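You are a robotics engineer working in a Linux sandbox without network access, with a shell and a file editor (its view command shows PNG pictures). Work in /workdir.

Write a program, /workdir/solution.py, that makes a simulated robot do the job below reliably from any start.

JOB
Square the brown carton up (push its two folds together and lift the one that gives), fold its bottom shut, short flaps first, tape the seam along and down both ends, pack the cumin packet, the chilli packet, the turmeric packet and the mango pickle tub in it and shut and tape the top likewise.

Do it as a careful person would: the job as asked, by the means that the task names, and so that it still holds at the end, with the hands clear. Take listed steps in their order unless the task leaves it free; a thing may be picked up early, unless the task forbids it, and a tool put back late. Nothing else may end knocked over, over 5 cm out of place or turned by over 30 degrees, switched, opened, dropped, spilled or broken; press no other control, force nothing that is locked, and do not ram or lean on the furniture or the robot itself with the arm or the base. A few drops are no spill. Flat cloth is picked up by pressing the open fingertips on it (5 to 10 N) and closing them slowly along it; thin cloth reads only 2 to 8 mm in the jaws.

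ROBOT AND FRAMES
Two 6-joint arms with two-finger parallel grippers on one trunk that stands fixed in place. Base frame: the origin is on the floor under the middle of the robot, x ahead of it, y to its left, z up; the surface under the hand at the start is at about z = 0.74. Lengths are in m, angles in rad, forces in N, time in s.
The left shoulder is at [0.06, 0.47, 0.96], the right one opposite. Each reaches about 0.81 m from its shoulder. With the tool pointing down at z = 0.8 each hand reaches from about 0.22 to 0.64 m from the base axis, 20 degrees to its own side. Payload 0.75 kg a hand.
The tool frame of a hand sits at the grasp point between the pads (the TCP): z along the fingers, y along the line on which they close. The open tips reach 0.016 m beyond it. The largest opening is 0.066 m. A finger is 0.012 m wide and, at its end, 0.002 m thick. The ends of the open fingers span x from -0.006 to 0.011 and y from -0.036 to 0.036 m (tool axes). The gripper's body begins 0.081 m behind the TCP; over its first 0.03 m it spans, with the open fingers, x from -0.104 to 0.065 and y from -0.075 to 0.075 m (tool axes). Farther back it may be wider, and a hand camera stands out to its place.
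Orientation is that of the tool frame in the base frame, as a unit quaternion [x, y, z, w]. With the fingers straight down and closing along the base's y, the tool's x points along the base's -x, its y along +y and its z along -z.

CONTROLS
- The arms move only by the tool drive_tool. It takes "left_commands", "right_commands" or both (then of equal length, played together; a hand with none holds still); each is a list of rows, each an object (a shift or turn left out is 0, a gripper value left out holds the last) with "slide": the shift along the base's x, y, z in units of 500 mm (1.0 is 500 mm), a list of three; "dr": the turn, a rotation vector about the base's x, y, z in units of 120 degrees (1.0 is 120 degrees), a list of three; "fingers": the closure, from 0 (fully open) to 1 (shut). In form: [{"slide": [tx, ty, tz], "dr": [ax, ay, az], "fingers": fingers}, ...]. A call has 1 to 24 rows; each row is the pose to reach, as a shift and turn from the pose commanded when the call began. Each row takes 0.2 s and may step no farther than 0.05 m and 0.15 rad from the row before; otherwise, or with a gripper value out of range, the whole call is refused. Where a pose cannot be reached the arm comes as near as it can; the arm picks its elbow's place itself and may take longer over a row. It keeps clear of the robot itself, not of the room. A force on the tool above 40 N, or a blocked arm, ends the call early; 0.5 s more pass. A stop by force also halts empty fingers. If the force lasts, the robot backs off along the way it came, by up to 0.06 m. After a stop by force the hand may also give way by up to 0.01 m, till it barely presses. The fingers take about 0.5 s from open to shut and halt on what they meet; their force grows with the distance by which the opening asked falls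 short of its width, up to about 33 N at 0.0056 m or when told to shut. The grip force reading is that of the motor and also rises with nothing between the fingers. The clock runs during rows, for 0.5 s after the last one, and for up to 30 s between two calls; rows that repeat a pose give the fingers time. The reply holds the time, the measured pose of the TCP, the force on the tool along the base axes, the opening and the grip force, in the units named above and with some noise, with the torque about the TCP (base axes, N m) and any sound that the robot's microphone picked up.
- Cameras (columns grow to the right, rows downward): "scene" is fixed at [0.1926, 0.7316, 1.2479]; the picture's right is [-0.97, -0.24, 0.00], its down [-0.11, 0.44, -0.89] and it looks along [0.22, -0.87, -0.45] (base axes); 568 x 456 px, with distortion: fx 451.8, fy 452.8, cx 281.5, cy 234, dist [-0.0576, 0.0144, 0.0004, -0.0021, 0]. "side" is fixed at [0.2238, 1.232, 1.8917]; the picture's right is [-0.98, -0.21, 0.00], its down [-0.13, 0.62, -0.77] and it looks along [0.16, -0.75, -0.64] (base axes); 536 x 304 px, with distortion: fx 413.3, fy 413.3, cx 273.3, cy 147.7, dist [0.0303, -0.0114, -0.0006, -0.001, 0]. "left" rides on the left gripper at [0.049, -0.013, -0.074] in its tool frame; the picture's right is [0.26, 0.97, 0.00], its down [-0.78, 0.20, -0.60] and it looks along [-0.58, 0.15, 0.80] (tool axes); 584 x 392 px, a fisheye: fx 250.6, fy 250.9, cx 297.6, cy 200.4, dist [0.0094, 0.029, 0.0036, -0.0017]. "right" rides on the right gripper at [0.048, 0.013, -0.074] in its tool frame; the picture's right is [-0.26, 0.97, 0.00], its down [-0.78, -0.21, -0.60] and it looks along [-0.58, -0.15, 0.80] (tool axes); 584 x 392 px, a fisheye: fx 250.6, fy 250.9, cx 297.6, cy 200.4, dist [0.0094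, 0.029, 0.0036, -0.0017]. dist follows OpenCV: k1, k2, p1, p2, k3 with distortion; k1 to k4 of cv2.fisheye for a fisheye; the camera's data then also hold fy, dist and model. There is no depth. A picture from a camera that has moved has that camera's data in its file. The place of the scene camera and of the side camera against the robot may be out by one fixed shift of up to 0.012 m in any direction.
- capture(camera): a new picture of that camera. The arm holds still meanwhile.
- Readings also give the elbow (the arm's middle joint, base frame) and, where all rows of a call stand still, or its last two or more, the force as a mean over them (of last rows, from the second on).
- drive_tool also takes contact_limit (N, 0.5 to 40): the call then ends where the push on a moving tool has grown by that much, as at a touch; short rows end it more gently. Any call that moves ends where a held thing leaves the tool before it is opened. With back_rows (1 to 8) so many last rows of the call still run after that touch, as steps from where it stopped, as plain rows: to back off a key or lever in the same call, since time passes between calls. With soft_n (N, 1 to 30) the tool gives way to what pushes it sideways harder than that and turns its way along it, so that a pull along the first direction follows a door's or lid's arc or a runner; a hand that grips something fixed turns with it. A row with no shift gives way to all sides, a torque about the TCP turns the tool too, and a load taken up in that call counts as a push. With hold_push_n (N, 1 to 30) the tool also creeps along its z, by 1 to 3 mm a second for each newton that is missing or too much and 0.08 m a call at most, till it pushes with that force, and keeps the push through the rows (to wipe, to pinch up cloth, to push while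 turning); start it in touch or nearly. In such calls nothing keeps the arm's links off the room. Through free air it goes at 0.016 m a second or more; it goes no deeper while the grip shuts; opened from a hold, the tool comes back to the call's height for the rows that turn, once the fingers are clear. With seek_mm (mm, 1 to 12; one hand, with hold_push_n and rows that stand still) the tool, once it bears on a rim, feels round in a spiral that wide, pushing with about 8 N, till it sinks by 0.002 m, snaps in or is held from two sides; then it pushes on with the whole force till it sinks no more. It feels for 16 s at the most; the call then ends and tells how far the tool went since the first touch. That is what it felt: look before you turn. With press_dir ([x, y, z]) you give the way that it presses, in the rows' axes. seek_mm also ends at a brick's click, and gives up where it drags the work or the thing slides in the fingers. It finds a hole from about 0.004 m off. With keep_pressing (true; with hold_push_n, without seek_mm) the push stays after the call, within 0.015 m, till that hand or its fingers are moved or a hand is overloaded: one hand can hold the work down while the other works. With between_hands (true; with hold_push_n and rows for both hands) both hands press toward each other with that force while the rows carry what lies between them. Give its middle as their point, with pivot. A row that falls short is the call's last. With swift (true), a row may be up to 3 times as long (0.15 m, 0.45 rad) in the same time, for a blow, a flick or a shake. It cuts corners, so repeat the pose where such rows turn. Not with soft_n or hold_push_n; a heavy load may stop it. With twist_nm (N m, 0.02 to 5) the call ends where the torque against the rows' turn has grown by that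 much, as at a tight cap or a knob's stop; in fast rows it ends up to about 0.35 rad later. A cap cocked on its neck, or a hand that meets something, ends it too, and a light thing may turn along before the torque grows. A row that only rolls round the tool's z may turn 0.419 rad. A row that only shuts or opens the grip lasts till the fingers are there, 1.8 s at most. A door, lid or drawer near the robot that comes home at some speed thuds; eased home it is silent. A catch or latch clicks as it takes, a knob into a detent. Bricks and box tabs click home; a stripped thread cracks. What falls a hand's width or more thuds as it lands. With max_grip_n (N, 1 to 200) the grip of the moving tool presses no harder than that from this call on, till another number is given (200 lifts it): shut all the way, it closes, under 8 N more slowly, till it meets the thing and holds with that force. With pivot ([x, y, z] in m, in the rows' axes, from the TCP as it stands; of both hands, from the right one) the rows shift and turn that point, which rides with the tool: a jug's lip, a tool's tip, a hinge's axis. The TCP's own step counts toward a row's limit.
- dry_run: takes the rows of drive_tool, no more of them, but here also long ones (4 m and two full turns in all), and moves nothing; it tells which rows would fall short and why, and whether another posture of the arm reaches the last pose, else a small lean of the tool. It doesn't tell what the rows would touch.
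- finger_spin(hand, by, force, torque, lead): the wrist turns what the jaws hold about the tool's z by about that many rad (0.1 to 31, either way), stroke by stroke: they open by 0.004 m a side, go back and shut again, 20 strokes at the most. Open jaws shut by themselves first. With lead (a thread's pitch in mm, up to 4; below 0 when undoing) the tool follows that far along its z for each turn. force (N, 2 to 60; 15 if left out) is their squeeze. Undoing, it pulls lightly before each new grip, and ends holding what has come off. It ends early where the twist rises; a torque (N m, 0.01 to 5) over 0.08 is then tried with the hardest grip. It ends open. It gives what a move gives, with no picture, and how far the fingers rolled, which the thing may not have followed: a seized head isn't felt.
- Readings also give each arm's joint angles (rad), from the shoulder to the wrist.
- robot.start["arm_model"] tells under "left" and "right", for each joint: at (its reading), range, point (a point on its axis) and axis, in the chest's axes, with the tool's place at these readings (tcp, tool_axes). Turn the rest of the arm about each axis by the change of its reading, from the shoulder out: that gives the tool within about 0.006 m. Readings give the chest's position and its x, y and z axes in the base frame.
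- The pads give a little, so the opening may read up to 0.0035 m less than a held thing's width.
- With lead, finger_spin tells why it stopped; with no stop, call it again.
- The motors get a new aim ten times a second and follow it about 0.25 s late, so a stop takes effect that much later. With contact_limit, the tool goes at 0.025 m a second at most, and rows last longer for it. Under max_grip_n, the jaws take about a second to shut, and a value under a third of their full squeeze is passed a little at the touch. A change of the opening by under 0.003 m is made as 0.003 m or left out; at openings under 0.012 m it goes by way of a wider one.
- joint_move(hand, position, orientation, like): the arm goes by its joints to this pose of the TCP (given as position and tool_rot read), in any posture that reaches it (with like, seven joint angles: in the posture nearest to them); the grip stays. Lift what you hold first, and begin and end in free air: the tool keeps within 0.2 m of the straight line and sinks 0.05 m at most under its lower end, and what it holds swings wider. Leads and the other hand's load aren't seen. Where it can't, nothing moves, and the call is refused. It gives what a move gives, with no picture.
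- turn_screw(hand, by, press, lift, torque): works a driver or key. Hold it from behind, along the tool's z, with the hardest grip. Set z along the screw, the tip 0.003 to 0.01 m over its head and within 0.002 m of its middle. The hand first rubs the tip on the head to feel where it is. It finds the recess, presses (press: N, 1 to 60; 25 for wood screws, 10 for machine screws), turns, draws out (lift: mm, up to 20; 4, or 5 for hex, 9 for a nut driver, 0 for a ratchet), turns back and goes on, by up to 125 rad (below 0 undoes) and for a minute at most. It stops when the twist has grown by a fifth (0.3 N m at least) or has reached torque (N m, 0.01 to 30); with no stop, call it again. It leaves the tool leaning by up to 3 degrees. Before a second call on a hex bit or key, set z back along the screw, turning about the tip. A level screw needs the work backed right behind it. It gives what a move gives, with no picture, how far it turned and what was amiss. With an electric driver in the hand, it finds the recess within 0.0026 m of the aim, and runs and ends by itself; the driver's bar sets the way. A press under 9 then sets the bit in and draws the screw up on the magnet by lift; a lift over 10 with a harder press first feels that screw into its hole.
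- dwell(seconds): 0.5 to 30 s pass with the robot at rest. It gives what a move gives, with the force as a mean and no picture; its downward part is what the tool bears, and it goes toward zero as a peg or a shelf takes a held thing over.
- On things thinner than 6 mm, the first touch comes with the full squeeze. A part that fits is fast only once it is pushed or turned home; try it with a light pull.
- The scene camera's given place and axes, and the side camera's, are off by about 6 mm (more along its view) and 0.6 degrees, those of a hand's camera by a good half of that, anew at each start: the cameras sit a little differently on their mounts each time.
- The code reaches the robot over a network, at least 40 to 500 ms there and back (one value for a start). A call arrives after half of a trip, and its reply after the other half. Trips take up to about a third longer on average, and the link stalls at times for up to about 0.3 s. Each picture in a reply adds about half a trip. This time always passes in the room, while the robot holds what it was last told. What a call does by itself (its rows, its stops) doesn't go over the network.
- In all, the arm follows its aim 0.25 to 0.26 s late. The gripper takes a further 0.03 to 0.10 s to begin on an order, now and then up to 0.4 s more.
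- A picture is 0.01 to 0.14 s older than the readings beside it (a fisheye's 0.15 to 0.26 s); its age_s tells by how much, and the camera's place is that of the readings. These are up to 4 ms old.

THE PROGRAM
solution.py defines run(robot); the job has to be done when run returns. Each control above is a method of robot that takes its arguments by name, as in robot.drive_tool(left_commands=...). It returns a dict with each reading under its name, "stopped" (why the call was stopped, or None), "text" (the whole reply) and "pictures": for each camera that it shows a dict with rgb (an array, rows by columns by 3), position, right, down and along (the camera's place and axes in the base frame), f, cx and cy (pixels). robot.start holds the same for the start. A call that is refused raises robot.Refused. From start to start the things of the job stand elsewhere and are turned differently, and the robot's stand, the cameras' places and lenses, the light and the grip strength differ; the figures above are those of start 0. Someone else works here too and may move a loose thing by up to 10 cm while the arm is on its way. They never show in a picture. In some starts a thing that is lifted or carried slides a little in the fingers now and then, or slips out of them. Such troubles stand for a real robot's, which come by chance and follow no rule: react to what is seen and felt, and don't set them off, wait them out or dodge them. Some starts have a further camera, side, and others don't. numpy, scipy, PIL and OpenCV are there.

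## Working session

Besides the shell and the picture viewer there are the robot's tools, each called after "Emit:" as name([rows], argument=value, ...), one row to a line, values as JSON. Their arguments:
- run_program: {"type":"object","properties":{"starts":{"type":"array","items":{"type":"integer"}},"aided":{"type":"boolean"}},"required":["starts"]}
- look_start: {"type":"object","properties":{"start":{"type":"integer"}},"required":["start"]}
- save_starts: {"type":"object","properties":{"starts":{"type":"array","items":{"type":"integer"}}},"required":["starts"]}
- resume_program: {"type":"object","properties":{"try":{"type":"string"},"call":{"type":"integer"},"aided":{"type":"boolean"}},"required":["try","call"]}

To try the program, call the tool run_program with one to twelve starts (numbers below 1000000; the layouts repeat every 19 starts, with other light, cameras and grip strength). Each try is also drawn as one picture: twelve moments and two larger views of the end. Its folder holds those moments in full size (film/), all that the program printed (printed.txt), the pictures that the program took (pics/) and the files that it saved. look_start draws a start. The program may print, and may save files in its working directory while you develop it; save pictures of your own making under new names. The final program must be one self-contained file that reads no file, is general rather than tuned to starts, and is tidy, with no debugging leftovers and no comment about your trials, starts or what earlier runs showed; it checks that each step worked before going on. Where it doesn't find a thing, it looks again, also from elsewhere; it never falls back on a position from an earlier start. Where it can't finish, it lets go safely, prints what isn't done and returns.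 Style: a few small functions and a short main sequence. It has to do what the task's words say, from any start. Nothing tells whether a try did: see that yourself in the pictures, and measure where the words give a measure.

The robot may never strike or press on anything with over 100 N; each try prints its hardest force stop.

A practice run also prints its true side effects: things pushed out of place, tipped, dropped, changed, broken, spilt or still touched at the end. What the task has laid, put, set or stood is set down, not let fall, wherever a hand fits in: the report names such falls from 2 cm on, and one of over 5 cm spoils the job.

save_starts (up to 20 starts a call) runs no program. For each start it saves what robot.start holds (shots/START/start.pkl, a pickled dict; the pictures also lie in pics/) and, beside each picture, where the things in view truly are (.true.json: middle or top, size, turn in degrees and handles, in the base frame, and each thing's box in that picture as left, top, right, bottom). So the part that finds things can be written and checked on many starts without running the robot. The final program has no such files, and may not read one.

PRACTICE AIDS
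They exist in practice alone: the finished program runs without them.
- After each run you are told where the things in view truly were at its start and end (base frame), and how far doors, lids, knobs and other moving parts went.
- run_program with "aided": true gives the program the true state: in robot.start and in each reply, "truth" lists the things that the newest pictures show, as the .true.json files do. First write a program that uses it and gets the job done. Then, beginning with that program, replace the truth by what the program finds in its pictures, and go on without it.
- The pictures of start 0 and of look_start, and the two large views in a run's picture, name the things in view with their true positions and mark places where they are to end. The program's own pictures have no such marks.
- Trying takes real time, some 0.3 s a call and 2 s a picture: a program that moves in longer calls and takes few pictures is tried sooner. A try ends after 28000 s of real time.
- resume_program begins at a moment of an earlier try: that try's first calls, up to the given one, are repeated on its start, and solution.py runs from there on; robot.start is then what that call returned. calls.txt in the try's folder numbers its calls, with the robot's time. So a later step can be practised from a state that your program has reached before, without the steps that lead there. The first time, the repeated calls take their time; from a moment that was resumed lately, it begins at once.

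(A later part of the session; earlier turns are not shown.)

View /workdir/tmp/a.png

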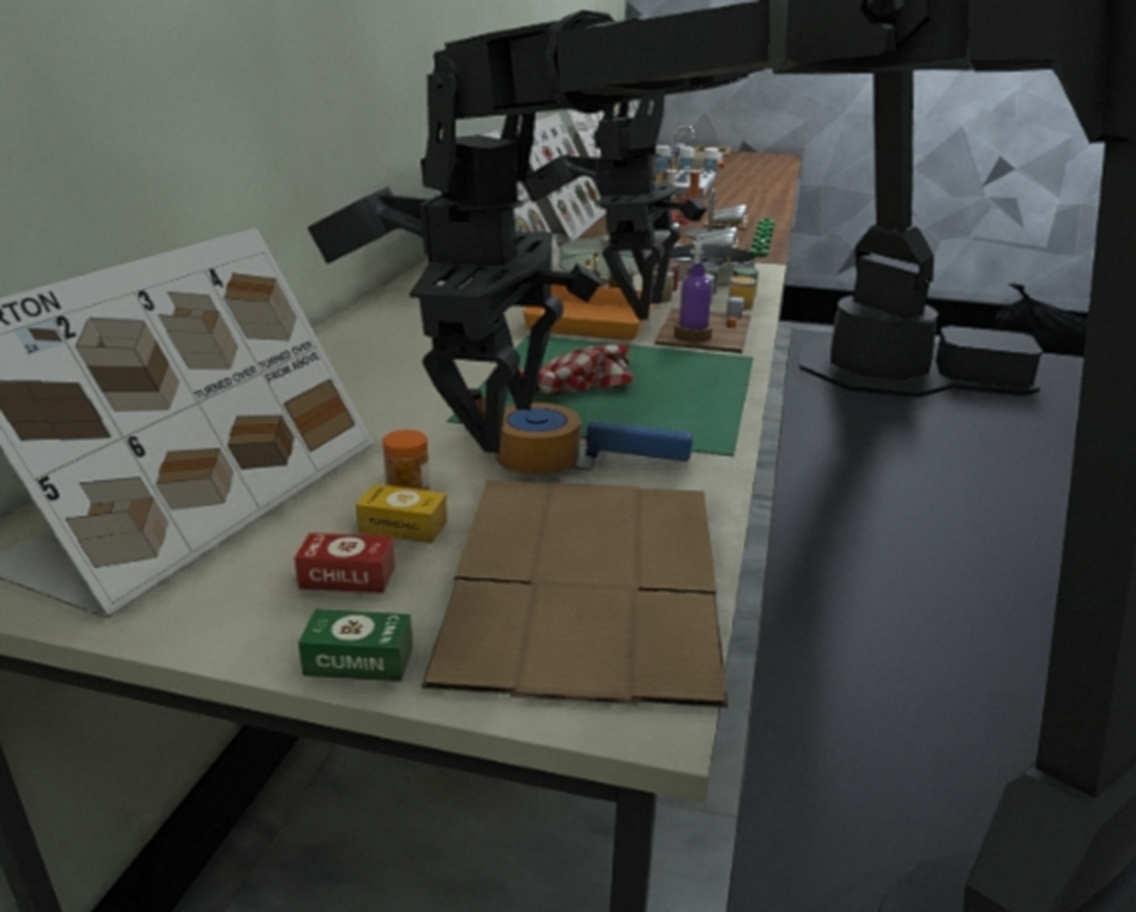

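View /workdir/tmp/b.png

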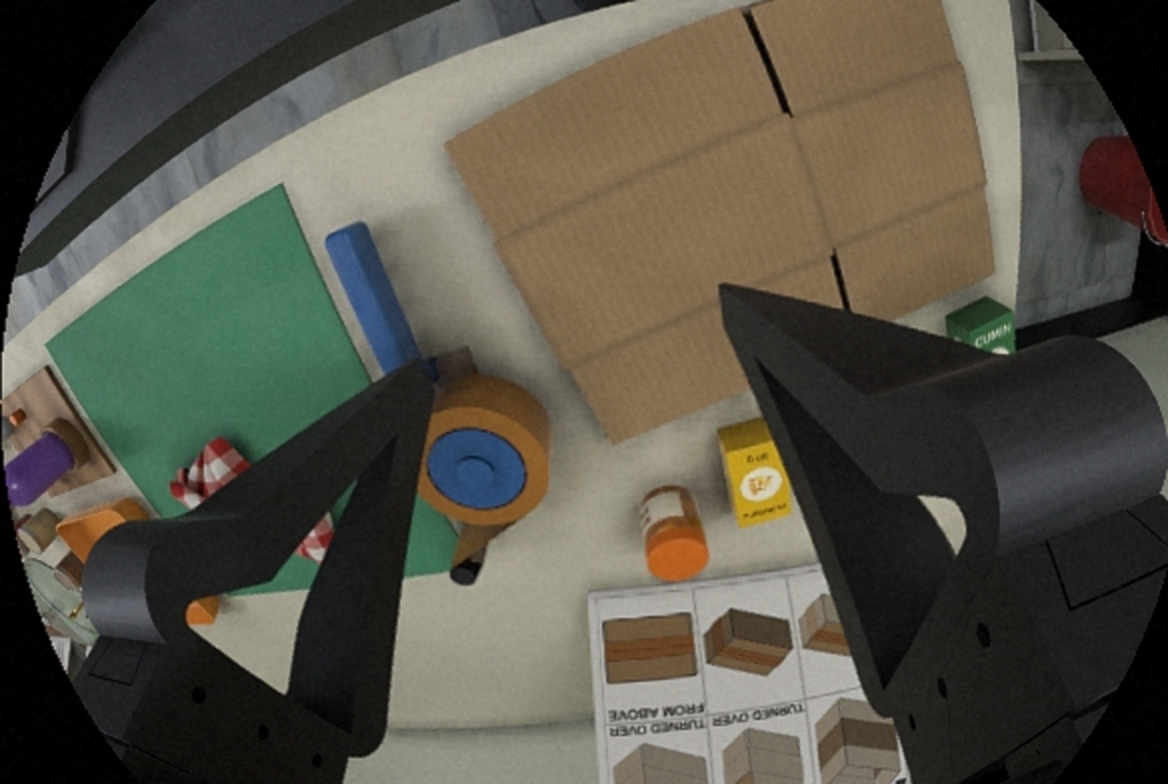

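```bash
cd /workdir; python3 -c "
import json,pickle,glob
for s in range(19):
    th={}
    for f in glob.glob(f'shots/{s}/pics/*.true.json'):
        for t in json.load(open(f))['things']: th[t['name']]=t
    st=pickle.load(open(f'shots/{s}/start.pkl','rb'))
    print('---',s,list(st['pictures']),st['left_position'],st['right_position'],st['chest position'], [round(x,3) for x in st['pictures']['scene']['position']])
    for n,t in sorted(th.items()):
        if 'flap' in n or 'inside' in n: continue
        print('  ',n,t.get('centre'),t.get('size'),t.get('yaw'),t.get('handles',''),t.get('pivot',''),t.get('now',''), t.get('foot_top_z',''))
"
```

```text
--- 0 ['scene', 'right', 'left', 'side'] [0.3637, 0.2051, 1.0088] [0.3265, -0.1343, 0.9919] [-0.0001, -0.0001, 0.96] [np.float64(0.193), np.float64(0.732), np.float64(1.248)]
   blue tape gun [0.434, -0.271, 0.769] [0.307, 0.125, 0.058] 0.0 [[0.34, -0.289, 0.769]]   [0.74, 0.798]
   brown carton [0.335, 0.06, 0.742] [0.21, 0.101, 0.004] -80.0    [0.74, 0.743]
   brown carton back wall [0.361, -0.088, 0.751] None None  [0.38, -0.191, 0.749] 178.0 
   brown carton left wall [0.33, 0.089, 0.748] None None  [0.343, 0.016, 0.749] 2.0 
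   chilli packet [0.576, 0.049, 0.758] [0.048, 0.085, 0.036] -79.0    [0.74, 0.776]
   cumin packet [0.507, 0.164, 0.758] [0.048, 0.085, 0.036] 101.0    [0.74, 0.776]
   mango pickle tub [0.591, -0.137, 0.774] [0.052, 0.052, 0.068] -7.0    [0.74, 0.808]
   turmeric packet [0.562, -0.057, 0.758] [0.048, 0.085, 0.036] -89.0    [0.74, 0.776]
--- 1 ['scene', 'right', 'left', 'side'] [0.3165, 0.159, 1.0721] [0.3356, -0.108, 1.0141] [0.0001, -0.0001, 0.96] [np.float64(0.276), np.float64(0.732), np.float64(1.248)]
   blue tape gun [0.419, -0.267, 0.769] [0.307, 0.125, 0.058] 0.0 [[0.325, -0.284, 0.769]]   [0.74, 0.798]
   brown carton [0.385, 0.07, 0.742] [0.21, 0.101, 0.004] -90.0    [0.74, 0.743]
   brown carton back wall [0.385, -0.08, 0.751] None None  [0.385, -0.185, 0.749] 178.0 
   brown carton left wall [0.385, 0.1, 0.748] None None  [0.385, 0.025, 0.749] 2.0 
   brown carton right wall [0.385, -0.11, 0.744] None None  [0.385, -0.035, 0.743] 2.0 
   chilli packet [0.585, 0.037, 0.758] [0.048, 0.085, 0.036] -89.0    [0.74, 0.776]
   cumin packet [0.585, 0.12, 0.758] [0.048, 0.085, 0.036] -87.0    [0.74, 0.776]
   mango pickle tub [0.578, -0.144, 0.774] [0.052, 0.052, 0.068] -76.0    [0.74, 0.808]
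   turmeric packet [0.585, -0.047, 0.758] [0.048, 0.085, 0.036] -93.0    [0.74, 0.776]
--- 2 ['scene', 'right', 'left', 'side'] [0.3135, 0.1645, 1.055] [0.3486, -0.0455, 1.0174] [0.0, -0.0001, 0.96] [np.float64(0.08), np.float64(0.741), np.float64(1.225)]
   blue tape gun [0.419, -0.217, 0.769] [0.307, 0.125, 0.058] 0.0 [[0.325, -0.234, 0.769]]   [0.74, 0.798]
   brown carton [0.385, 0.12, 0.742] [0.21, 0.101, 0.004] -90.0    [0.74, 0.743]
   brown carton back wall [0.385, -0.03, 0.751] None None  [0.385, -0.135, 0.749] 178.0 
   brown carton left wall [0.385, 0.15, 0.748] None None  [0.385, 0.075, 0.749] 2.0 
   chilli packet [0.585, 0.087, 0.758] [0.048, 0.085, 0.036] -89.0    [0.74, 0.776]
   cumin packet [0.584, 0.186, 0.758] [0.048, 0.085, 0.036] 34.0    [0.74, 0.776]
   mango pickle tub [0.563, -0.098, 0.774] [0.052, 0.052, 0.068] 163.0    [0.74, 0.808]
   turmeric packet [0.568, 0.004, 0.758] [0.048, 0.085, 0.036] -170.0    [0.74, 0.776]
--- 3 ['scene', 'right', 'left', 'side'] [0.2625, 0.1238, 1.067] [0.3271, -0.1317, 0.9985] [-0.0, -0.0001, 0.96] [np.float64(0.098), np.float64(0.69), np.float64(1.256)]
   blue tape gun [0.421, -0.26, 0.769] [0.307, 0.125, 0.058] 4.0 [[0.329, -0.284, 0.769]]   [0.74, 0.798]
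   brown carton [0.395, 0.065, 0.742] [0.21, 0.101, 0.004] -116.0    [0.74, 0.743]
   brown carton back wall [0.329, -0.07, 0.751] None None  [0.284, -0.165, 0.749] 178.0 
   brown carton left wall [0.408, 0.092, 0.748] None None  [0.375, 0.024, 0.749] 2.0 
   chilli packet [0.612, 0.04, 0.758] [0.048, 0.085, 0.036] -90.0    [0.74, 0.776]
   cumin packet [0.609, 0.124, 0.758] [0.048, 0.085, 0.036] -64.0    [0.74, 0.776]
   mango pickle tub [0.64, -0.13, 0.774] [0.052, 0.052, 0.068] 52.0    [0.74, 0.808]
   turmeric packet [0.612, -0.037, 0.758] [0.048, 0.085, 0.036] -84.0    [0.74, 0.776]
--- 4 ['scene', 'right', 'left', 'side'] [0.2596, 0.1296, 1.0784] [0.3344, -0.1109, 1.0104] [-0.0, -0.0, 0.96] [np.float64(0.056), np.float64(0.026), np.float64(1.684)]
   blue tape gun [0.453, -0.262, 0.769] [0.307, 0.125, 0.058] -3.0 [[0.359, -0.274, 0.769]]   [0.74, 0.798]
   brown carton [0.324, 0.039, 0.742] [0.21, 0.101, 0.004] -80.0    [0.74, 0.743]
   brown carton back wall [0.349, -0.108, 0.751] None None  [0.367, -0.212, 0.749] 178.0 
   brown carton left wall [0.319, 0.069, 0.748] None None  [0.331, -0.005, 0.749] 2.0 
   chilli packet [0.566, 0.027, 0.758] [0.048, 0.085, 0.036] -84.0    [0.74, 0.776]
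   cumin packet [0.566, 0.149, 0.758] [0.048, 0.085, 0.036] -139.0    [0.74, 0.776]
   mango pickle tub [0.61, -0.126, 0.774] [0.052, 0.052, 0.068] 177.0    [0.74, 0.808]
   turmeric packet [0.535, -0.048, 0.758] [0.048, 0.085, 0.036] -87.0    [0.74, 0.776]
--- 5 ['scene', 'right', 'left', 'side'] [0.3587, 0.2147, 1.0295] [0.329, -0.1276, 0.9891] [-0.0, -0.0001, 0.9601] [np.float64(0.049), np.float64(0.015), np.float64(1.701)]
   blue tape gun [0.415, -0.273, 0.769] [0.307, 0.125, 0.058] 1.0 [[0.322, -0.291, 0.769]]   [0.74, 0.798]
   brown carton [0.346, 0.079, 0.742] [0.21, 0.101, 0.004] -76.0    [0.74, 0.743]
   brown carton back wall [0.382, -0.067, 0.751] None None  [0.407, -0.169, 0.749] 178.0 
   brown carton left wall [0.338, 0.108, 0.748] None None  [0.356, 0.035, 0.749] 2.0 
   chilli packet [0.58, 0.055, 0.758] [0.048, 0.085, 0.036] -83.0    [0.74, 0.776]
   cumin packet [0.599, 0.144, 0.758] [0.048, 0.085, 0.036] -59.0    [0.74, 0.776]
   mango pickle tub [0.603, -0.152, 0.774] [0.052, 0.052, 0.068] -28.0    [0.74, 0.808]
   turmeric packet [0.586, -0.029, 0.758] [0.048, 0.085, 0.036] -115.0    [0.74, 0.776]
--- 6 ['scene', 'right', 'left', 'side'] [0.3836, 0.2843, 1.0165] [0.2871, 0.0035, 1.0442] [-0.0001, -0.0001, 0.9599] [np.float64(0.149), np.float64(0.208), np.float64(1.733)]
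   blue tape gun [0.464, -0.166, 0.769] [0.307, 0.125, 0.058] 3.0 [[0.371, -0.188, 0.769]]   [0.74, 0.798]
   brown carton back wall [0.392, 0.019, 0.751] None None  [0.399, -0.086, 0.749] 178.0 
   brown carton left wall [0.38, 0.198, 0.748] None None  [0.385, 0.123, 0.749] 2.0 
   chilli packet [0.622, 0.136, 0.758] [0.048, 0.085, 0.036] -97.0    [0.74, 0.776]
   cumin packet [0.656, 0.211, 0.758] [0.048, 0.085, 0.036] -87.0    [0.74, 0.776]
   mango pickle tub [0.582, 0.294, 0.774] [0.052, 0.052, 0.068] 81.0    [0.74, 0.808]
   turmeric packet [0.589, 0.006, 0.758] [0.048, 0.085, 0.036] -173.0    [0.74, 0.776]
--- 7 ['scene', 'right', 'left', 'side'] [0.3985, 0.2863, 1.0512] [0.3824, -0.6365, 1.0237] [0.0001, 0.0001, 0.96] [np.float64(0.033), np.float64(1.021), np.float64(1.435)]
   brown carton [0.385, 0.17, 0.742] [0.21, 0.101, 0.004] -90.0    [0.74, 0.743]
   brown carton left wall [0.385, 0.2, 0.748] None None  [0.385, 0.125, 0.749] 2.0 
   chilli packet [0.571, 0.189, 0.758] [0.048, 0.085, 0.036] -115.0    [0.74, 0.776]
   cumin packet [0.66, 0.272, 0.758] [0.048, 0.085, 0.036] 174.0    [0.74, 0.776]
   duster [0.483, -0.434, 0.76] None None    
   mango pickle tub [0.633, -0.111, 0.774] [0.052, 0.052, 0.068] 52.0    [0.74, 0.808]
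   mister board [0.325, -0.75, 0.786] [0.21, 0.15, 0.093] -90.0    [0.74, 0.833]
   mister bottle [0.34, -0.688, 0.81] [0.052, 0.052, 0.125] -90.0    [0.748, 0.873]
   mister pump [0.36, -0.835, 0.817] [0.024, 0.024, 0.138] -90.0    [0.748, 0.886]
   orange tray [0.535, -0.75, 0.757] [0.21, 0.21, 0.035] -90.0    [0.74, 0.775]
   turmeric packet [0.636, 0.065, 0.758] [0.048, 0.085, 0.036] 107.0    [0.74, 0.776]
--- 8 ['scene', 'right', 'left', 'side'] [0.3769, 0.1801, 1.0078] [0.3157, -0.7256, 0.9809] [-0.0002, -0.0001, 0.9602] [np.float64(0.271), np.float64(-0.244), np.float64(1.821)]
   brown carton [0.385, 0.02, 0.742] [0.21, 0.101, 0.004] -90.0    [0.74, 0.743]
   brown carton left wall [0.385, 0.05, 0.748] None None  [0.385, -0.025, 0.749] 2.0 
   chilli packet [0.585, -0.013, 0.758] [0.048, 0.085, 0.036] -89.0    [0.74, 0.776]
   cumin packet [0.585, 0.07, 0.758] [0.048, 0.085, 0.036] -87.0    [0.74, 0.776]
   duster [0.483, -0.584, 0.76] None None    
   mango pickle tub [0.654, -0.184, 0.774] [0.052, 0.052, 0.068] 30.0    [0.74, 0.808]
   mister board [0.325, -0.9, 0.786] [0.21, 0.15, 0.093] -90.0    [0.74, 0.833]
   mister bottle [0.34, -0.838, 0.81] [0.052, 0.052, 0.125] -90.0    [0.748, 0.873]
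   mister pump [0.359, -0.985, 0.817] [0.024, 0.024, 0.138] -90.0    [0.748, 0.886]
   orange tray [0.535, -0.9, 0.757] [0.21, 0.21, 0.035] -90.0    [0.74, 0.775]
   turmeric packet [0.585, -0.097, 0.758] [0.048, 0.085, 0.036] -93.0    [0.74, 0.776]
--- 9 ['scene', 'right', 'left', 'side'] [0.3035, 0.1824, 1.0691] [0.38, -0.1708, 0.9639] [-0.0, 0.0001, 0.96] [np.float64(0.257), np.float64(-0.123), np.float64(1.745)]
   blue tape gun [0.413, -0.257, 0.769] [0.307, 0.125, 0.058] -1.0 [[0.319, -0.273, 0.769]]   [0.74, 0.798]
   brown carton [0.358, 0.088, 0.742] [0.21, 0.101, 0.004] -85.0    [0.74, 0.743]
   brown carton back wall [0.372, -0.061, 0.751] None None  [0.381, -0.165, 0.749] 178.0 
   brown carton left wall [0.355, 0.118, 0.748] None None  [0.362, 0.044, 0.749] 2.0 
   chilli packet [0.534, 0.051, 0.758] [0.048, 0.085, 0.036] -10.0    [0.74, 0.776]
   cumin packet [0.652, 0.127, 0.758] [0.048, 0.085, 0.036] -105.0    [0.74, 0.776]
   duster [0.483, -0.534, 0.76] None None    
   mango pickle tub [0.654, -0.153, 0.774] [0.052, 0.052, 0.068] -9.0    [0.74, 0.808]
   turmeric packet [0.632, -0.064, 0.758] [0.048, 0.085, 0.036] -106.0    [0.74, 0.776]
--- 10 ['scene', 'right', 'left', 'side'] [0.2627, 0.1235, 1.0819] [0.3244, -0.1396, 1.0007] [0.0001, 0.0, 0.9599] [np.float64(0.214), np.float64(0.756), np.float64(1.173)]
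   blue tape gun [0.414, -0.259, 0.769] [0.307, 0.125, 0.058] -2.0 [[0.32, -0.273, 0.769]]   [0.74, 0.798]
   brown carton [0.331, 0.037, 0.742] [0.21, 0.101, 0.004] -66.0    [0.74, 0.743]
   brown carton back wall [0.392, -0.1, 0.751] None None  [0.435, -0.196, 0.749] 178.0 
   brown carton left wall [0.319, 0.064, 0.748] None None  [0.349, -0.004, 0.749] 2.0 
   chilli packet [0.576, 0.023, 0.758] [0.048, 0.085, 0.036] -92.0    [0.74, 0.776]
   cumin packet [0.521, 0.132, 0.758] [0.048, 0.085, 0.036] 41.0    [0.74, 0.776]
   mango pickle tub [0.62, -0.196, 0.774] [0.052, 0.052, 0.068] -1.0    [0.74, 0.808]
   turmeric packet [0.603, -0.073, 0.758] [0.048, 0.085, 0.036] -81.0    [0.74, 0.776]
--- 11 ['scene', 'right', 'left', 'side'] [0.4025, 0.2412, 0.9954] [0.3243, -0.1414, 1.0517] [-0.0001, 0.0, 0.9601] [np.float64(0.185), np.float64(0.162), np.float64(1.721)]
   blue tape gun [0.419, -0.267, 0.769] [0.307, 0.125, 0.058] 0.0 [[0.325, -0.284, 0.769]]   [0.74, 0.798]
   brown carton [0.385, 0.07, 0.742] [0.21, 0.101, 0.004] -90.0    [0.74, 0.743]
   brown carton back wall [0.385, -0.08, 0.751] None None  [0.385, -0.185, 0.749] 178.0 
   brown carton left wall [0.385, 0.1, 0.748] None None  [0.385, 0.025, 0.749] 2.0 
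   chilli packet [0.585, 0.037, 0.758] [0.048, 0.085, 0.036] -89.0    [0.74, 0.776]
   cumin packet [0.626, 0.131, 0.758] [0.048, 0.085, 0.036] -165.0    [0.74, 0.776]
   mango pickle tub [0.626, -0.159, 0.774] [0.052, 0.052, 0.068] 100.0    [0.74, 0.808]
   turmeric packet [0.564, -0.051, 0.758] [0.048, 0.085, 0.036] 167.0    [0.74, 0.776]
--- 12 ['scene', 'right', 'left', 'side'] [0.2634, 0.1211, 1.0861] [0.3817, -0.1666, 0.9637] [-0.0002, -0.0, 0.9601] [np.float64(0.075), np.float64(-1.151), np.float64(1.136)]
   blue tape gun [0.423, -0.269, 0.769] [0.307, 0.125, 0.058] -2.0 [[0.329, -0.283, 0.769]]   [0.74, 0.798]
   brown carton [0.405, 0.071, 0.742] [0.21, 0.101, 0.004] -85.0    [0.74, 0.743]
   brown carton back wall [0.417, -0.079, 0.751] None None  [0.426, -0.183, 0.749] 178.0 
   brown carton left wall [0.402, 0.101, 0.748] None None  [0.408, 0.026, 0.749] 2.0 
   chilli packet [0.585, 0.037, 0.758] [0.048, 0.085, 0.036] -89.0    [0.74, 0.776]
   cumin packet [0.631, 0.127, 0.758] [0.048, 0.085, 0.036] 127.0    [0.74, 0.776]
   duster [0.483, -0.534, 0.76] None None    
   mango pickle tub [0.59, -0.147, 0.774] [0.052, 0.052, 0.068] -133.0    [0.74, 0.808]
   turmeric packet [0.624, -0.052, 0.758] [0.048, 0.085, 0.036] -122.0    [0.74, 0.776]
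--- 13 ['scene', 'right', 'left', 'side'] [0.3074, 0.1752, 1.0804] [0.3623, -0.6664, 0.9523] [0.0001, 0.0, 0.9599] [np.float64(0.312), np.float64(0.683), np.float64(1.229)]
   brown carton [0.385, 0.12, 0.742] [0.21, 0.101, 0.004] -90.0    [0.74, 0.743]
   brown carton left wall [0.385, 0.15, 0.748] None None  [0.385, 0.075, 0.749] 2.0 
   chilli packet [0.585, 0.087, 0.758] [0.048, 0.085, 0.036] -89.0    [0.74, 0.776]
   coriander pot [0.435, -0.975, 0.767] [0.05, 0.05, 0.054] 90.0    [0.74, 0.794]
   cumin packet [0.608, 0.201, 0.758] [0.048, 0.085, 0.036] 178.0    [0.74, 0.776]
   duster [0.483, -0.484, 0.76] None None    
   mango pickle tub [0.586, -0.104, 0.774] [0.052, 0.052, 0.068] -104.0    [0.74, 0.808]
   mister board [0.325, -0.8, 0.786] [0.21, 0.15, 0.093] -90.0    [0.74, 0.833]
   mister bottle [0.34, -0.738, 0.81] [0.052, 0.052, 0.125] -90.0    [0.748, 0.873]
   mister pump [0.359, -0.885, 0.817] [0.024, 0.024, 0.138] -90.0    [0.748, 0.886]
   orange tray [0.535, -0.8, 0.757] [0.21, 0.21, 0.035] -90.0    [0.74, 0.775]
   salt pot [0.355, -0.975, 0.767] [0.05, 0.05, 0.054] 90.0    [0.74, 0.794]
   turmeric packet [0.554, -0.008, 0.758] [0.048, 0.085, 0.036] -170.0    [0.74, 0.776]
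--- 14 ['scene', 'right', 'left', 'side'] [0.3109, 0.1696, 1.0557] [0.346, -0.6907, 0.9624] [-0.0001, -0.0002, 0.96] [np.float64(0.256), np.float64(0.684), np.float64(1.108)]
   brown carton [0.403, 0.074, 0.742] [0.21, 0.101, 0.004] -113.0    [0.74, 0.743]
   brown carton left wall [0.415, 0.102, 0.748] None None  [0.385, 0.033, 0.749] 2.0 
   chilli packet [0.619, 0.048, 0.758] [0.048, 0.085, 0.036] -79.0    [0.74, 0.776]
   cumin packet [0.624, 0.151, 0.758] [0.048, 0.085, 0.036] 123.0    [0.74, 0.776]
   duster [0.483, -0.534, 0.76] None None    
   mango pickle tub [0.623, -0.122, 0.774] [0.052, 0.052, 0.068] -177.0    [0.74, 0.808]
   mister board [0.325, -0.85, 0.786] [0.21, 0.15, 0.093] -90.0    [0.74, 0.833]
   mister bottle [0.34, -0.788, 0.81] [0.052, 0.052, 0.125] -90.0    [0.748, 0.873]
   mister pump [0.36, -0.935, 0.817] [0.024, 0.024, 0.138] -90.0    [0.748, 0.886]
   orange tray [0.535, -0.85, 0.757] [0.21, 0.21, 0.035] -90.0    [0.74, 0.775]
   turmeric packet [0.607, -0.045, 0.758] [0.048, 0.085, 0.036] -80.0    [0.74, 0.776]
--- 15 ['scene', 'right', 'left', 'side'] [0.3199, 0.1502, 1.023] [0.3288, -0.1279, 1.0432] [0.0001, 0.0, 0.96] [np.float64(0.177), np.float64(0.693), np.float64(1.25)]
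   blue tape gun [0.419, -0.267, 0.769] [0.307, 0.125, 0.058] 0.0 [[0.325, -0.284, 0.769]]   [0.74, 0.798]
   brown carton [0.385, 0.07, 0.742] [0.21, 0.101, 0.004] -90.0    [0.74, 0.743]
   brown carton back wall [0.385, -0.08, 0.751] None None  [0.385, -0.185, 0.749] 178.0 
   brown carton left wall [0.385, 0.1, 0.748] None None  [0.385, 0.025, 0.749] 2.0 
   chilli packet [0.585, 0.037, 0.758] [0.048, 0.085, 0.036] -89.0    [0.74, 0.776]
   cumin packet [0.559, 0.14, 0.758] [0.048, 0.085, 0.036] 179.0    [0.74, 0.776]
   mango pickle tub [0.642, -0.193, 0.774] [0.052, 0.052, 0.068] 93.0    [0.74, 0.808]
   turmeric packet [0.606, -0.046, 0.758] [0.048, 0.085, 0.036] 90.0    [0.74, 0.776]
--- 16 ['scene', 'right', 'left', 'side'] [0.4121, 0.2465, 1.0211] [0.2752, -0.0884, 1.0809] [0.0, -0.0001, 0.96] [np.float64(0.325), np.float64(0.07), np.float64(1.726)]
   blue tape gun [0.43, -0.256, 0.769] [0.307, 0.125, 0.058] -7.0 [[0.335, -0.262, 0.769]]   [0.74, 0.798]
   brown carton [0.39, 0.09, 0.742] [0.21, 0.101, 0.004] -90.0    [0.74, 0.743]
   brown carton back wall [0.391, -0.06, 0.751] None None  [0.391, -0.165, 0.749] 178.0 
   brown carton left wall [0.389, 0.12, 0.748] None None  [0.39, 0.045, 0.749] 2.0 
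   chilli packet [0.585, 0.037, 0.758] [0.048, 0.085, 0.036] -89.0    [0.74, 0.776]
   cumin packet [0.644, 0.117, 0.758] [0.048, 0.085, 0.036] 78.0    [0.74, 0.776]
   mango pickle tub [0.651, -0.18, 0.774] [0.052, 0.052, 0.068] 16.0    [0.74, 0.808]
   turmeric packet [0.606, -0.037, 0.758] [0.048, 0.085, 0.036] 98.0    [0.74, 0.776]
--- 17 ['scene', 'right', 'left', 'side'] [0.3252, 0.1401, 1.0559] [0.4223, -0.7645, 0.9961] [-0.0002, 0.0, 0.9599] [np.float64(0.331), np.float64(0.585), np.float64(1.29)]
   brown carton [0.385, 0.07, 0.742] [0.21, 0.101, 0.004] -90.0    [0.74, 0.743]
   brown carton left wall [0.385, 0.1, 0.748] None None  [0.385, 0.025, 0.749] 2.0 
   chilli packet [0.585, 0.037, 0.758] [0.048, 0.085, 0.036] -89.0    [0.74, 0.776]
   coriander pot [0.435, -1.025, 0.767] [0.05, 0.05, 0.054] 90.0    [0.74, 0.794]
   cumin packet [0.606, 0.12, 0.758] [0.048, 0.085, 0.036] 168.0    [0.74, 0.776]
   duster [0.483, -0.534, 0.76] None None    
   mango pickle tub [0.641, -0.127, 0.774] [0.052, 0.052, 0.068] -22.0    [0.74, 0.808]
   mister board [0.325, -0.85, 0.786] [0.21, 0.15, 0.093] -90.0    [0.74, 0.833]
   mister bottle [0.34, -0.788, 0.81] [0.052, 0.052, 0.125] -90.0    [0.748, 0.873]
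   mister pump [0.359, -0.935, 0.817] [0.024, 0.024, 0.138] -90.0    [0.748, 0.886]
   orange tray [0.535, -0.85, 0.757] [0.21, 0.21, 0.035] -90.0    [0.74, 0.775]
   turmeric packet [0.585, -0.047, 0.758] [0.048, 0.085, 0.036] -93.0    [0.74, 0.776]
--- 18 ['scene', 'right', 'left', 'side'] [0.2744, 0.0946, 1.0725] [0.3275, -0.1314, 1.039] [0.0001, -0.0001, 0.9598] [np.float64(0.251), np.float64(-0.009), np.float64(1.737)]
   blue tape gun [0.419, -0.317, 0.769] [0.307, 0.125, 0.058] 0.0 [[0.325, -0.334, 0.769]]   [0.74, 0.798]
   brown carton back wall [0.385, -0.13, 0.751] None None  [0.385, -0.235, 0.749] 178.0 
   brown carton left wall [0.385, 0.05, 0.748] None None  [0.385, -0.025, 0.749] 2.0 
   brown carton right wall [0.385, -0.16, 0.744] None None  [0.385, -0.085, 0.743] 2.0 
   chilli packet [0.585, -0.013, 0.758] [0.048, 0.085, 0.036] -89.0    [0.74, 0.776]
   cumin packet [0.578, 0.107, 0.758] [0.048, 0.085, 0.036] -21.0    [0.74, 0.776]
   mango pickle tub [0.634, -0.178, 0.774] [0.052, 0.052, 0.068] -35.0    [0.74, 0.808]
   turmeric packet [0.555, -0.17, 0.758] [0.048, 0.085, 0.036] -172.0    [0.74, 0.776]
```

```bash
cd /workdir; python3 -c "
from PIL import Image,ImageDraw
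W,H=380,305
for name,rng in (('a',range(0,12)),('b',range(12,19))):
    m=Image.new('RGB',(W*4,H*3))
    for i,s in enumerate(rng):
        im=Image.open(f'shots/{s}/pics/000_scene.png').resize((W,H),Image.LANCZOS)
        ImageDraw.Draw(im).text((4,4),str(s),fill=(255,255,0))
        m.paste(im,((i%4)*W,(i//4)*H))
    m.save(f'tmp/{name}.png')
"
```

```text
(no output)
```

View /workdir/tmp/a.png

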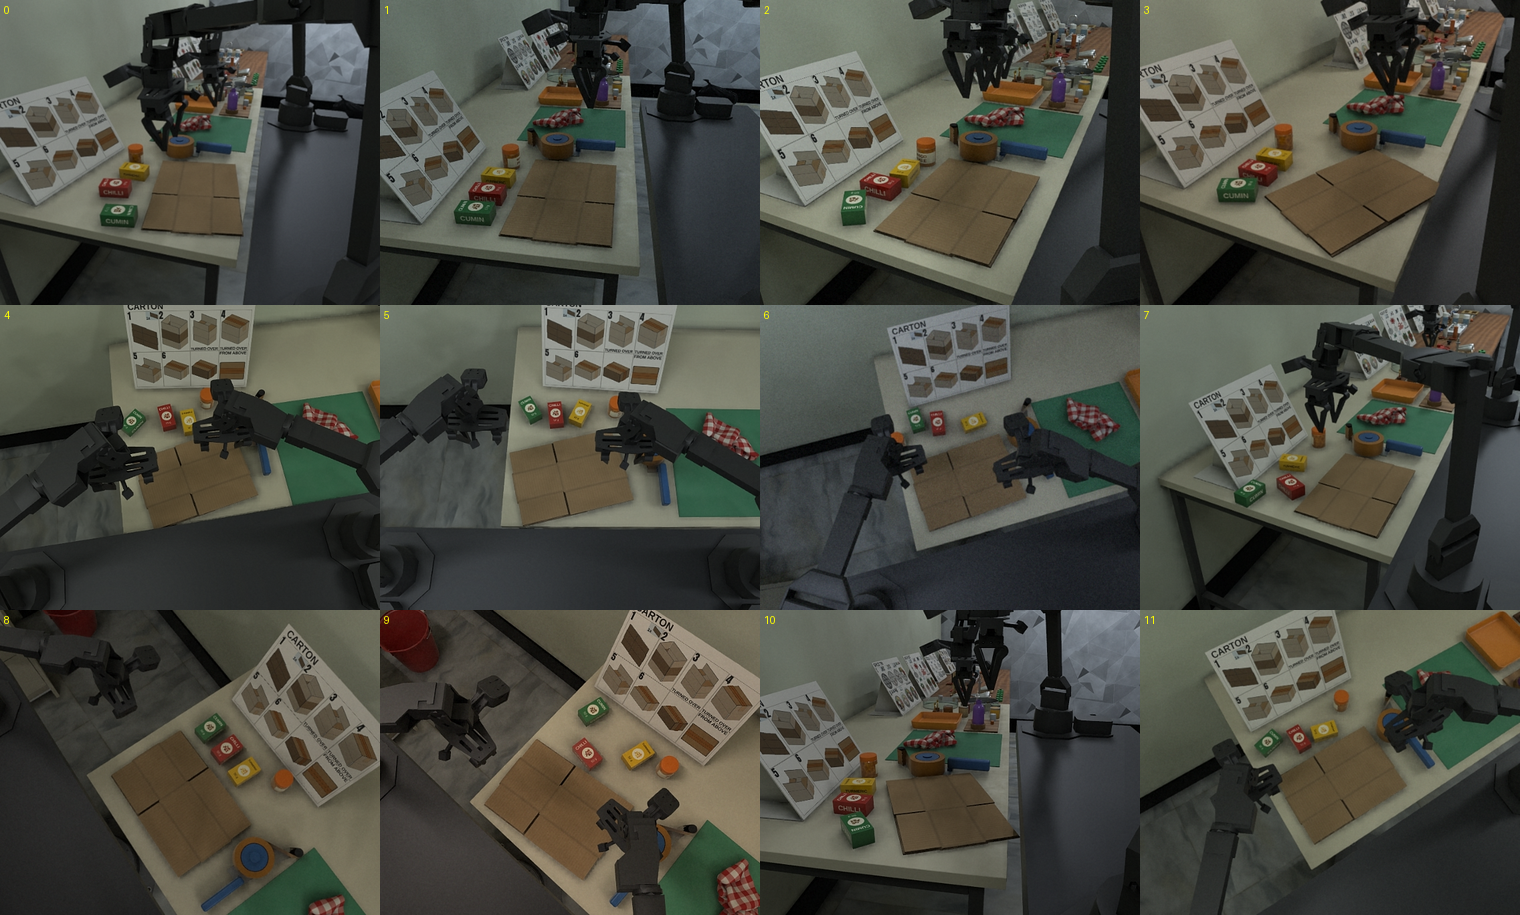

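```bash
cd /workdir; mkdir -p dev; cat > dev/base0.py <<'EOF'
import numpy as np, json, pickle
from scipy.spatial.transform import Rotation as Rot
from PIL import Image

def frame(z, y):
    z = np.array(z, float); z /= np.linalg.norm(z)
    y = np.array(y, float); y -= z * (y @ z); y /= np.linalg.norm(y)
    return Rot.from_matrix(np.column_stack([np.cross(y, z), y, z]))

class Bot:
    def __init__(s, robot):
        s.r = robot; s.last = robot.start
        s.p = {h: np.array(robot.start[h + '_position']) for h in ('left', 'right')}
        s.R = {h: Rot.from_quat(robot.start[h + '_tool_rot']) for h in ('left', 'right')}
    def go(s, h, p=None, R=None, f=None, step=0.04, rstep=0.12, **kw):
        p0, R0 = s.p[h], s.R[h]
        p = p0 if p is None else np.array(p, float); R = R0 if R is None else R
        rv = (R * R0.inv()).as_rotvec()
        n = max(1, int(np.ceil(max(np.linalg.norm(p - p0) / step, np.linalg.norm(rv) / rstep))))
        k = 0
        while k < n:
            m = min(24, n - k)
            rows = []
            for i in range(1, m + 1):
                row = {'slide': list((p - p0) * i / n / 0.5), 'dr': list(rv * i / n / np.radians(120))}
                if f is not None: row['fingers'] = f
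                rows.append(row)
            s.last = s.r.drive_tool(**{h + '_commands': rows}, **kw)
            k += m
        s.p[h], s.R[h] = p, R
        o = s.last
        print(h, 'cmd', np.round(p, 4), 'got', o[h + '_position'], 'rot err', np.round(np.degrees((Rot.from_quat(o[h + '_tool_rot']) * R.inv()).as_rotvec()), 1), 'F', o[h + '_force'], o['stopped'], list(o['pictures']), o['time_s'])
        return o
EOF
cat dev/base0.py > solution.py; cat >> solution.py <<'EOF'

def run(robot):
    b = Bot(robot)
    print(dir(robot))
    o = b.go('left', [0.50, 0.10, 0.97], frame([0.25, 0, -1], [0, 1, 0]))
    print(o['text'])
    o = robot.capture(camera='left'); print(o['text'])
    b.go('left', [0.56, 0.16, 0.93], frame([0.25, 0, -1], [0, 1, 0]))
    robot.capture(camera='left')
    b.go('left', [0.56, 0.02, 0.93], frame([0.25, 0, -1], [0, 1, 0]))
    robot.capture(camera='left')
    b.go('left', [0.35, 0.25, 1.0], frame([0, 0, -1], [0, 1, 0]))
    b.go('right', [0.38, -0.27, 0.88], frame([0, 0, -1], [0, 1, 0]))
    robot.capture(camera='right')
    b.go('right', [0.48, -0.27, 0.84], frame([0, 0, -1], [0, 1, 0]))
    robot.capture(camera='right')
    b.go('right', [0.56, -0.27, 0.84], frame([-0.5, 0, -1], [0, 1, 0]))
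    robot.capture(camera='right')
    b.go('right', [0.5, -0.33, 0.87], frame([0, 0, -1], [0, 1, 0]))
    b.go('right', [0.5, -0.36, 0.83], frame([0, 0.3, -1], [-1, 0, 0]))
    robot.capture(camera='right')
    b.go('right', [0.42, -0.36, 0.83], frame([0, 0.3, -1], [-1, 0, 0]))
    robot.capture(camera='right')
    print(robot.dry_run(right_commands=[{'slide':[0,0,0.1]},{'slide':[2,0,0.1]}])['text'])
EOF
```

```text
(no output)
```

Emit:
run_program(starts=[1], aided=true)

```text
start 1: the program ran to its end; ended at 23 s after 19 calls; force stops 0; side effects: none; picture: runs/002_start1/film.png
truly, at the start (base frame, m): brown carton middle [0.385, 0.07, 0.742], turned -90.0 degrees; cumin packet middle [0.585, 0.12, 0.758], turned -87.0 degrees; brown carton inside top [0.34, 0.07, 0.818], turned -90.0 degrees; chilli packet middle [0.585, 0.037, 0.758], turned -89.0 degrees; turmeric packet middle [0.585, -0.047, 0.758], turned -93.0 degrees; mango pickle tub middle [0.578, -0.144, 0.774], turned -76.0 degrees; brown carton back bottom flap middle [0.296, -0.08, 0.751], turned to 0.0 degrees (shut 90.0, open 0.0); brown carton back wall middle [0.385, -0.08, 0.751], turned to 178.0 degrees (shut 90.0, open 0.0); brown carton right bottom flap middle [0.3, -0.11, 0.744], turned to -0.0 degrees (shut 90.0, open 0.0); brown carton right wall middle [0.385, -0.11, 0.744], turned to 2.0 degrees (shut 90.0, open 0.0); brown carton back top flap middle [0.474, -0.08, 0.751], turned to 0.0 degrees (shut 90.0, open 0.0); blue tape gun middle [0.419, -0.267, 0.769], turned 0.0 degrees; brown carton front bottom flap middle [0.296, 0.07, 0.742], turned to 0.0 degrees (shut 90.0, open 0.0); brown carton left bottom flap middle [0.3, 0.1, 0.748], turned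 to 0.0 degrees (shut 90.0, open 0.0); brown carton left wall middle [0.385, 0.1, 0.748], turned to 2.0 degrees (shut 90.0, open 0.0); brown carton front top flap middle [0.474, 0.07, 0.742], turned to 0.0 degrees (shut 90.0, open 0.0)
truly, at the end (base frame, m): brown carton middle [0.385, 0.07, 0.742], turned -90.0 degrees; cumin packet middle [0.585, 0.12, 0.758], turned -87.0 degrees; brown carton inside top [0.34, 0.07, 0.818], turned -90.0 degrees; chilli packet middle [0.585, 0.037, 0.758], turned -89.0 degrees; turmeric packet middle [0.585, -0.047, 0.758], turned -93.0 degrees; mango pickle tub middle [0.578, -0.144, 0.774], turned -76.0 degrees; blue tape gun middle [0.419, -0.267, 0.769], turned 0.0 degrees; duster middle [0.483, -0.534, 0.76], its own corners [[0.441, -0.571, 0.744], [0.397, -0.514, 0.756], [0.572, -0.511, 0.744], [0.546, -0.57, 0.745]], 24% lying open; brown carton right wall middle [0.385, -0.11, 0.744], turned to 2.0 degrees (shut 90.0, open 0.0); brown carton right bottom flap middle [0.3, -0.11, 0.744], turned to -0.0 degrees (shut 90.0, open 0.0); brown carton back wall middle [0.385, -0.08, 0.751], turned to 178.0 degrees (shut 90.0, open 0.0); brown carton back top flap middle [0.474, -0.08, 0.751], turned to 0.0 degrees (shut 90.0, open 0.0); brown carton back bottom flap middle [0.296, -0.08, 0.751], turned to 0.0 degrees (shut 90.0, open 0.0); brown carton left wall middle [0.385, 0.1, 0.748], turned to 2.0 degrees (shut 90.0, open 0.0); brown carton left bottom flap middle [0.3, 0.1, 0.748], turned to 0.0 degrees (shut 90.0, open 0.0); brown carton left top flap middle [0.47, 0.1, 0.748], turned to 0.0 degrees (shut 90.0, open 0.0)
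truly, parts that move: brown carton back bottom flap turns from 90 (shut) to 0 (open) degrees: 0 at the start, 0 to 0 on the way, 0 at the end; brown carton back wall turns from 90 (shut) to 0 (open) degrees: 178 at the start, 178 to 178 on the way, 178 at the end; brown carton right bottom flap turns from 90 (shut) to 0 (open) degrees: -0 at the start, -0 to -0 on the way, -0 at the end; brown carton right wall turns from 90 (shut) to 0 (open) degrees: 2 at the start, 2 to 2 on the way, 2 at the end; brown carton back top flap turns from 90 (shut) to 0 (open) degrees: 0 at the start, 0 to 0 on the way, 0 at the end; brown carton front bottom flap turns from 90 (shut) to 0 (open) degrees: 0 at the start, 0 to 0 on the way, 0 at the end; brown carton left bottom flap turns from 90 (shut) to 0 (open) degrees: 0 at the start, 0 to 0 on the way, 0 at the end; brown carton left wall turns from 90 (shut) to 0 (open) degrees: 2 at the start, 2 to 2 on the way, 2 at the end
 '__doc__', '__eq__', '__firstlineno__', '__format__', '__ge__', '__getattr__', '__getattribute__', '__getstate__', '__gt__', '__hash__', '__init__', '__init_subclass__', '__le__', '__lt__', '__module__', '__ne__', '__new__', '__reduce__', '__reduce_ex__', '__repr__', '__setattr__', '__sizeof__', '__static_attributes__', '__str__', '__subclasshook__', '__weakref__', '_answer', '_n', 'start']
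left cmd [0.5  0.1  0.97] got [0.4938, 0.1003, 0.9666] rot err [ 0.   0.7 -0.1] F [-12.0, 10.7, -3.6] None [] 1.9
time_s: 1.9
left_position: [0.4938, 0.1003, 0.9666]
left_tool_rot: [0.001, 0.993, 0.0, 0.116]
left_force: [-12.0, 10.7, -3.6]
left_ft_torque: [-0.12, 0.03, 0.04]
left_opening: 0.0659
left_gripper_force: 0.1
left_joint angles: [0.761, 0.684, 0.0, 0.866, -0.161, 1.424, 0.768]
left_elbow: [0.2308, 0.307, 1.1551]
right_position: [0.3357, -0.108, 1.0142]
right_tool_rot: [-0.003, 1.0, -0.008, -0.007]
right_force: [-2.1, -1.4, -0.9]
right_ft_torque: [0.0, -0.06, -0.03]
right_opening: 0.0659
right_gripper_force: 0.0
right_joint angles: [0.92, 0.353, 0.0, 1.243, 0.002, 1.569, 0.915]
right_elbow: [0.157, -0.343, 1.2209]
left joints allow a turn about the tool's z of: [3.665, -2.269]
chest position: [0.0001, -0.0001, 0.96]
chest axes: [[1.0, 0.0, 0.0], [0.0, 1.0, 0.0], [0.0, 0.0, 1.0]]
taken
left cmd [0.56 0.16 0.93] got [0.5571, 0.1604, 0.9273] rot err [-0.   0.5  0.3] F [-10.5, 6.6, 0.1] None [] 3.8
left cmd [0.56 0.02 0.93] got [0.555, 0.0952, 0.9247] rot err [-0.   0.7 -0.6] F [-6.0, 5.5, 0.6] None [] 5.4
left cmd [0.35 0.25 1.  ] got [0.3511, 0.3256, 0.9981] rot err [-0.3  0.1  0.1] F [6.5, -4.5, 1.8] None [] 8.5
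right cmd [ 0.38 -0.27  0.88] got [0.3777, -0.2702, 0.8812] rot err [ 0.3  0.2 -0.2] F [7.8, 5.8, -1.1] None [] 10.5
right cmd [ 0.48 -0.27  0.84] got [0.4743, -0.2695, 0.8418] rot err [ 0.5  0.1 -0.2] F [-10.4, -3.5, 1.0] None [] 12.3
right cmd [ 0.56 -0.27  0.84] got [0.5466, -0.2695, 0.8401] rot err [ 0.4 -2.9 -0.3] F [-15.6, -5.4, 1.6] None [] 14.4
right cmd [ 0.5  -0.33  0.87] got [0.4879, -0.3271, 0.864] rot err [ 0.8 -1.6  0.5] F [10.4, 3.4, -2.8] None [] 16.6
right cmd [ 0.5  -0.36  0.83] got [0.4843, -0.3598, 0.8335] rot err [3.4 2.6 0.4] F [-10.0, 0.1, 1.8] None [] 20.2
right cmd [ 0.42 -0.36  0.83] got [0.4092, -0.3623, 0.831] rot err [3.6 3.  0. ] F [8.7, 0.4, -3.7] None [] 22.0
right hand would fall short: row 2 (row 2: joint 2 at its end (1 is at the shoulder); short by 0.762 m and 0.0 rad; no clear posture reaches the last pose from here)
```

```bash
cd /workdir; ls -R runs/002_start1 | head -70; cat runs/002_start1/calls.txt | cut -c1-200 | head -30; cat > dev/mont.py <<'EOF'
import sys
from PIL import Image, ImageDraw
def mont(files, out, cols=2, scale=1.3, crop=None):
    ims=[Image.open(f).convert('RGB') for f in files]
    if crop: ims=[i.crop(crop) for i in ims]
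    ims=[i.resize((int(i.width*scale),int(i.height*scale)),Image.LANCZOS) for i in ims]
    W=max(i.width for i in ims);H=max(i.height for i in ims)
    rows=(len(ims)+cols-1)//cols
    m=Image.new('RGB',(W*cols,H*rows))
    for k,(i,f) in enumerate(zip(ims,files)):
        ImageDraw.Draw(i).text((4,4),f.split('/')[-1],fill=(255,255,0))
        m.paste(i,((k%cols)*W,(k//cols)*H))
    m.save(out)
if __name__=='__main__':
    mont(sys.argv[4:],sys.argv[1],int(sys.argv[2]),float(sys.argv[3]))
EOF
```

```text
runs/002_start1:
calls.txt
film
film.png
pics
printed.txt
solution.py

runs/002_start1/film:
00_0s.png
01_0s.png
02_5s.png
03_5s.png
04_10s.png
05_10s.png
06_17s.png
07_17s.png
08_22s.png
09_22s.png
10_23s.png
11_23s.png

runs/002_start1/pics:
000_left.json
000_left.png
000_right.json
000_right.png
000_scene.json
000_scene.png
000_side.json
000_side.png
002_left.json
002_left.png
004_left.json
004_left.png
007_left.json
007_left.png
011_right.json
011_right.png
013_right.json
013_right.png
015_right.json
015_right.png
019_right.json
019_right.png
022_right.json
022_right.png
1 1.9 s drive_tool
2 2.2 s capture
3 3.8 s drive_tool
4 4.0 s capture
5 5.4 s drive_tool
6 5.7 s capture
7 8.5 s drive_tool
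8 10.5 s drive_tool
9 10.8 s capture
10 12.3 s drive_tool
11 12.6 s capture
12 14.4 s drive_tool
13 14.7 s capture
14 16.6 s drive_tool
15 20.2 s drive_tool
16 20.5 s capture
17 22.0 s drive_tool
18 22.3 s capture
19 22.8 s dry_run
```

```bash
cd /workdir; P=runs/002_start1/pics; python3 dev/mont.py tmp/a.png 1 1.9 $P/004_left.png $P/007_left.png; python3 dev/mont.py tmp/b.png 2 1.35 $P/011_right.png $P/013_right.png $P/015_right.png $P/019_right.png $P/022_right.png
```

```text
(no output)
```

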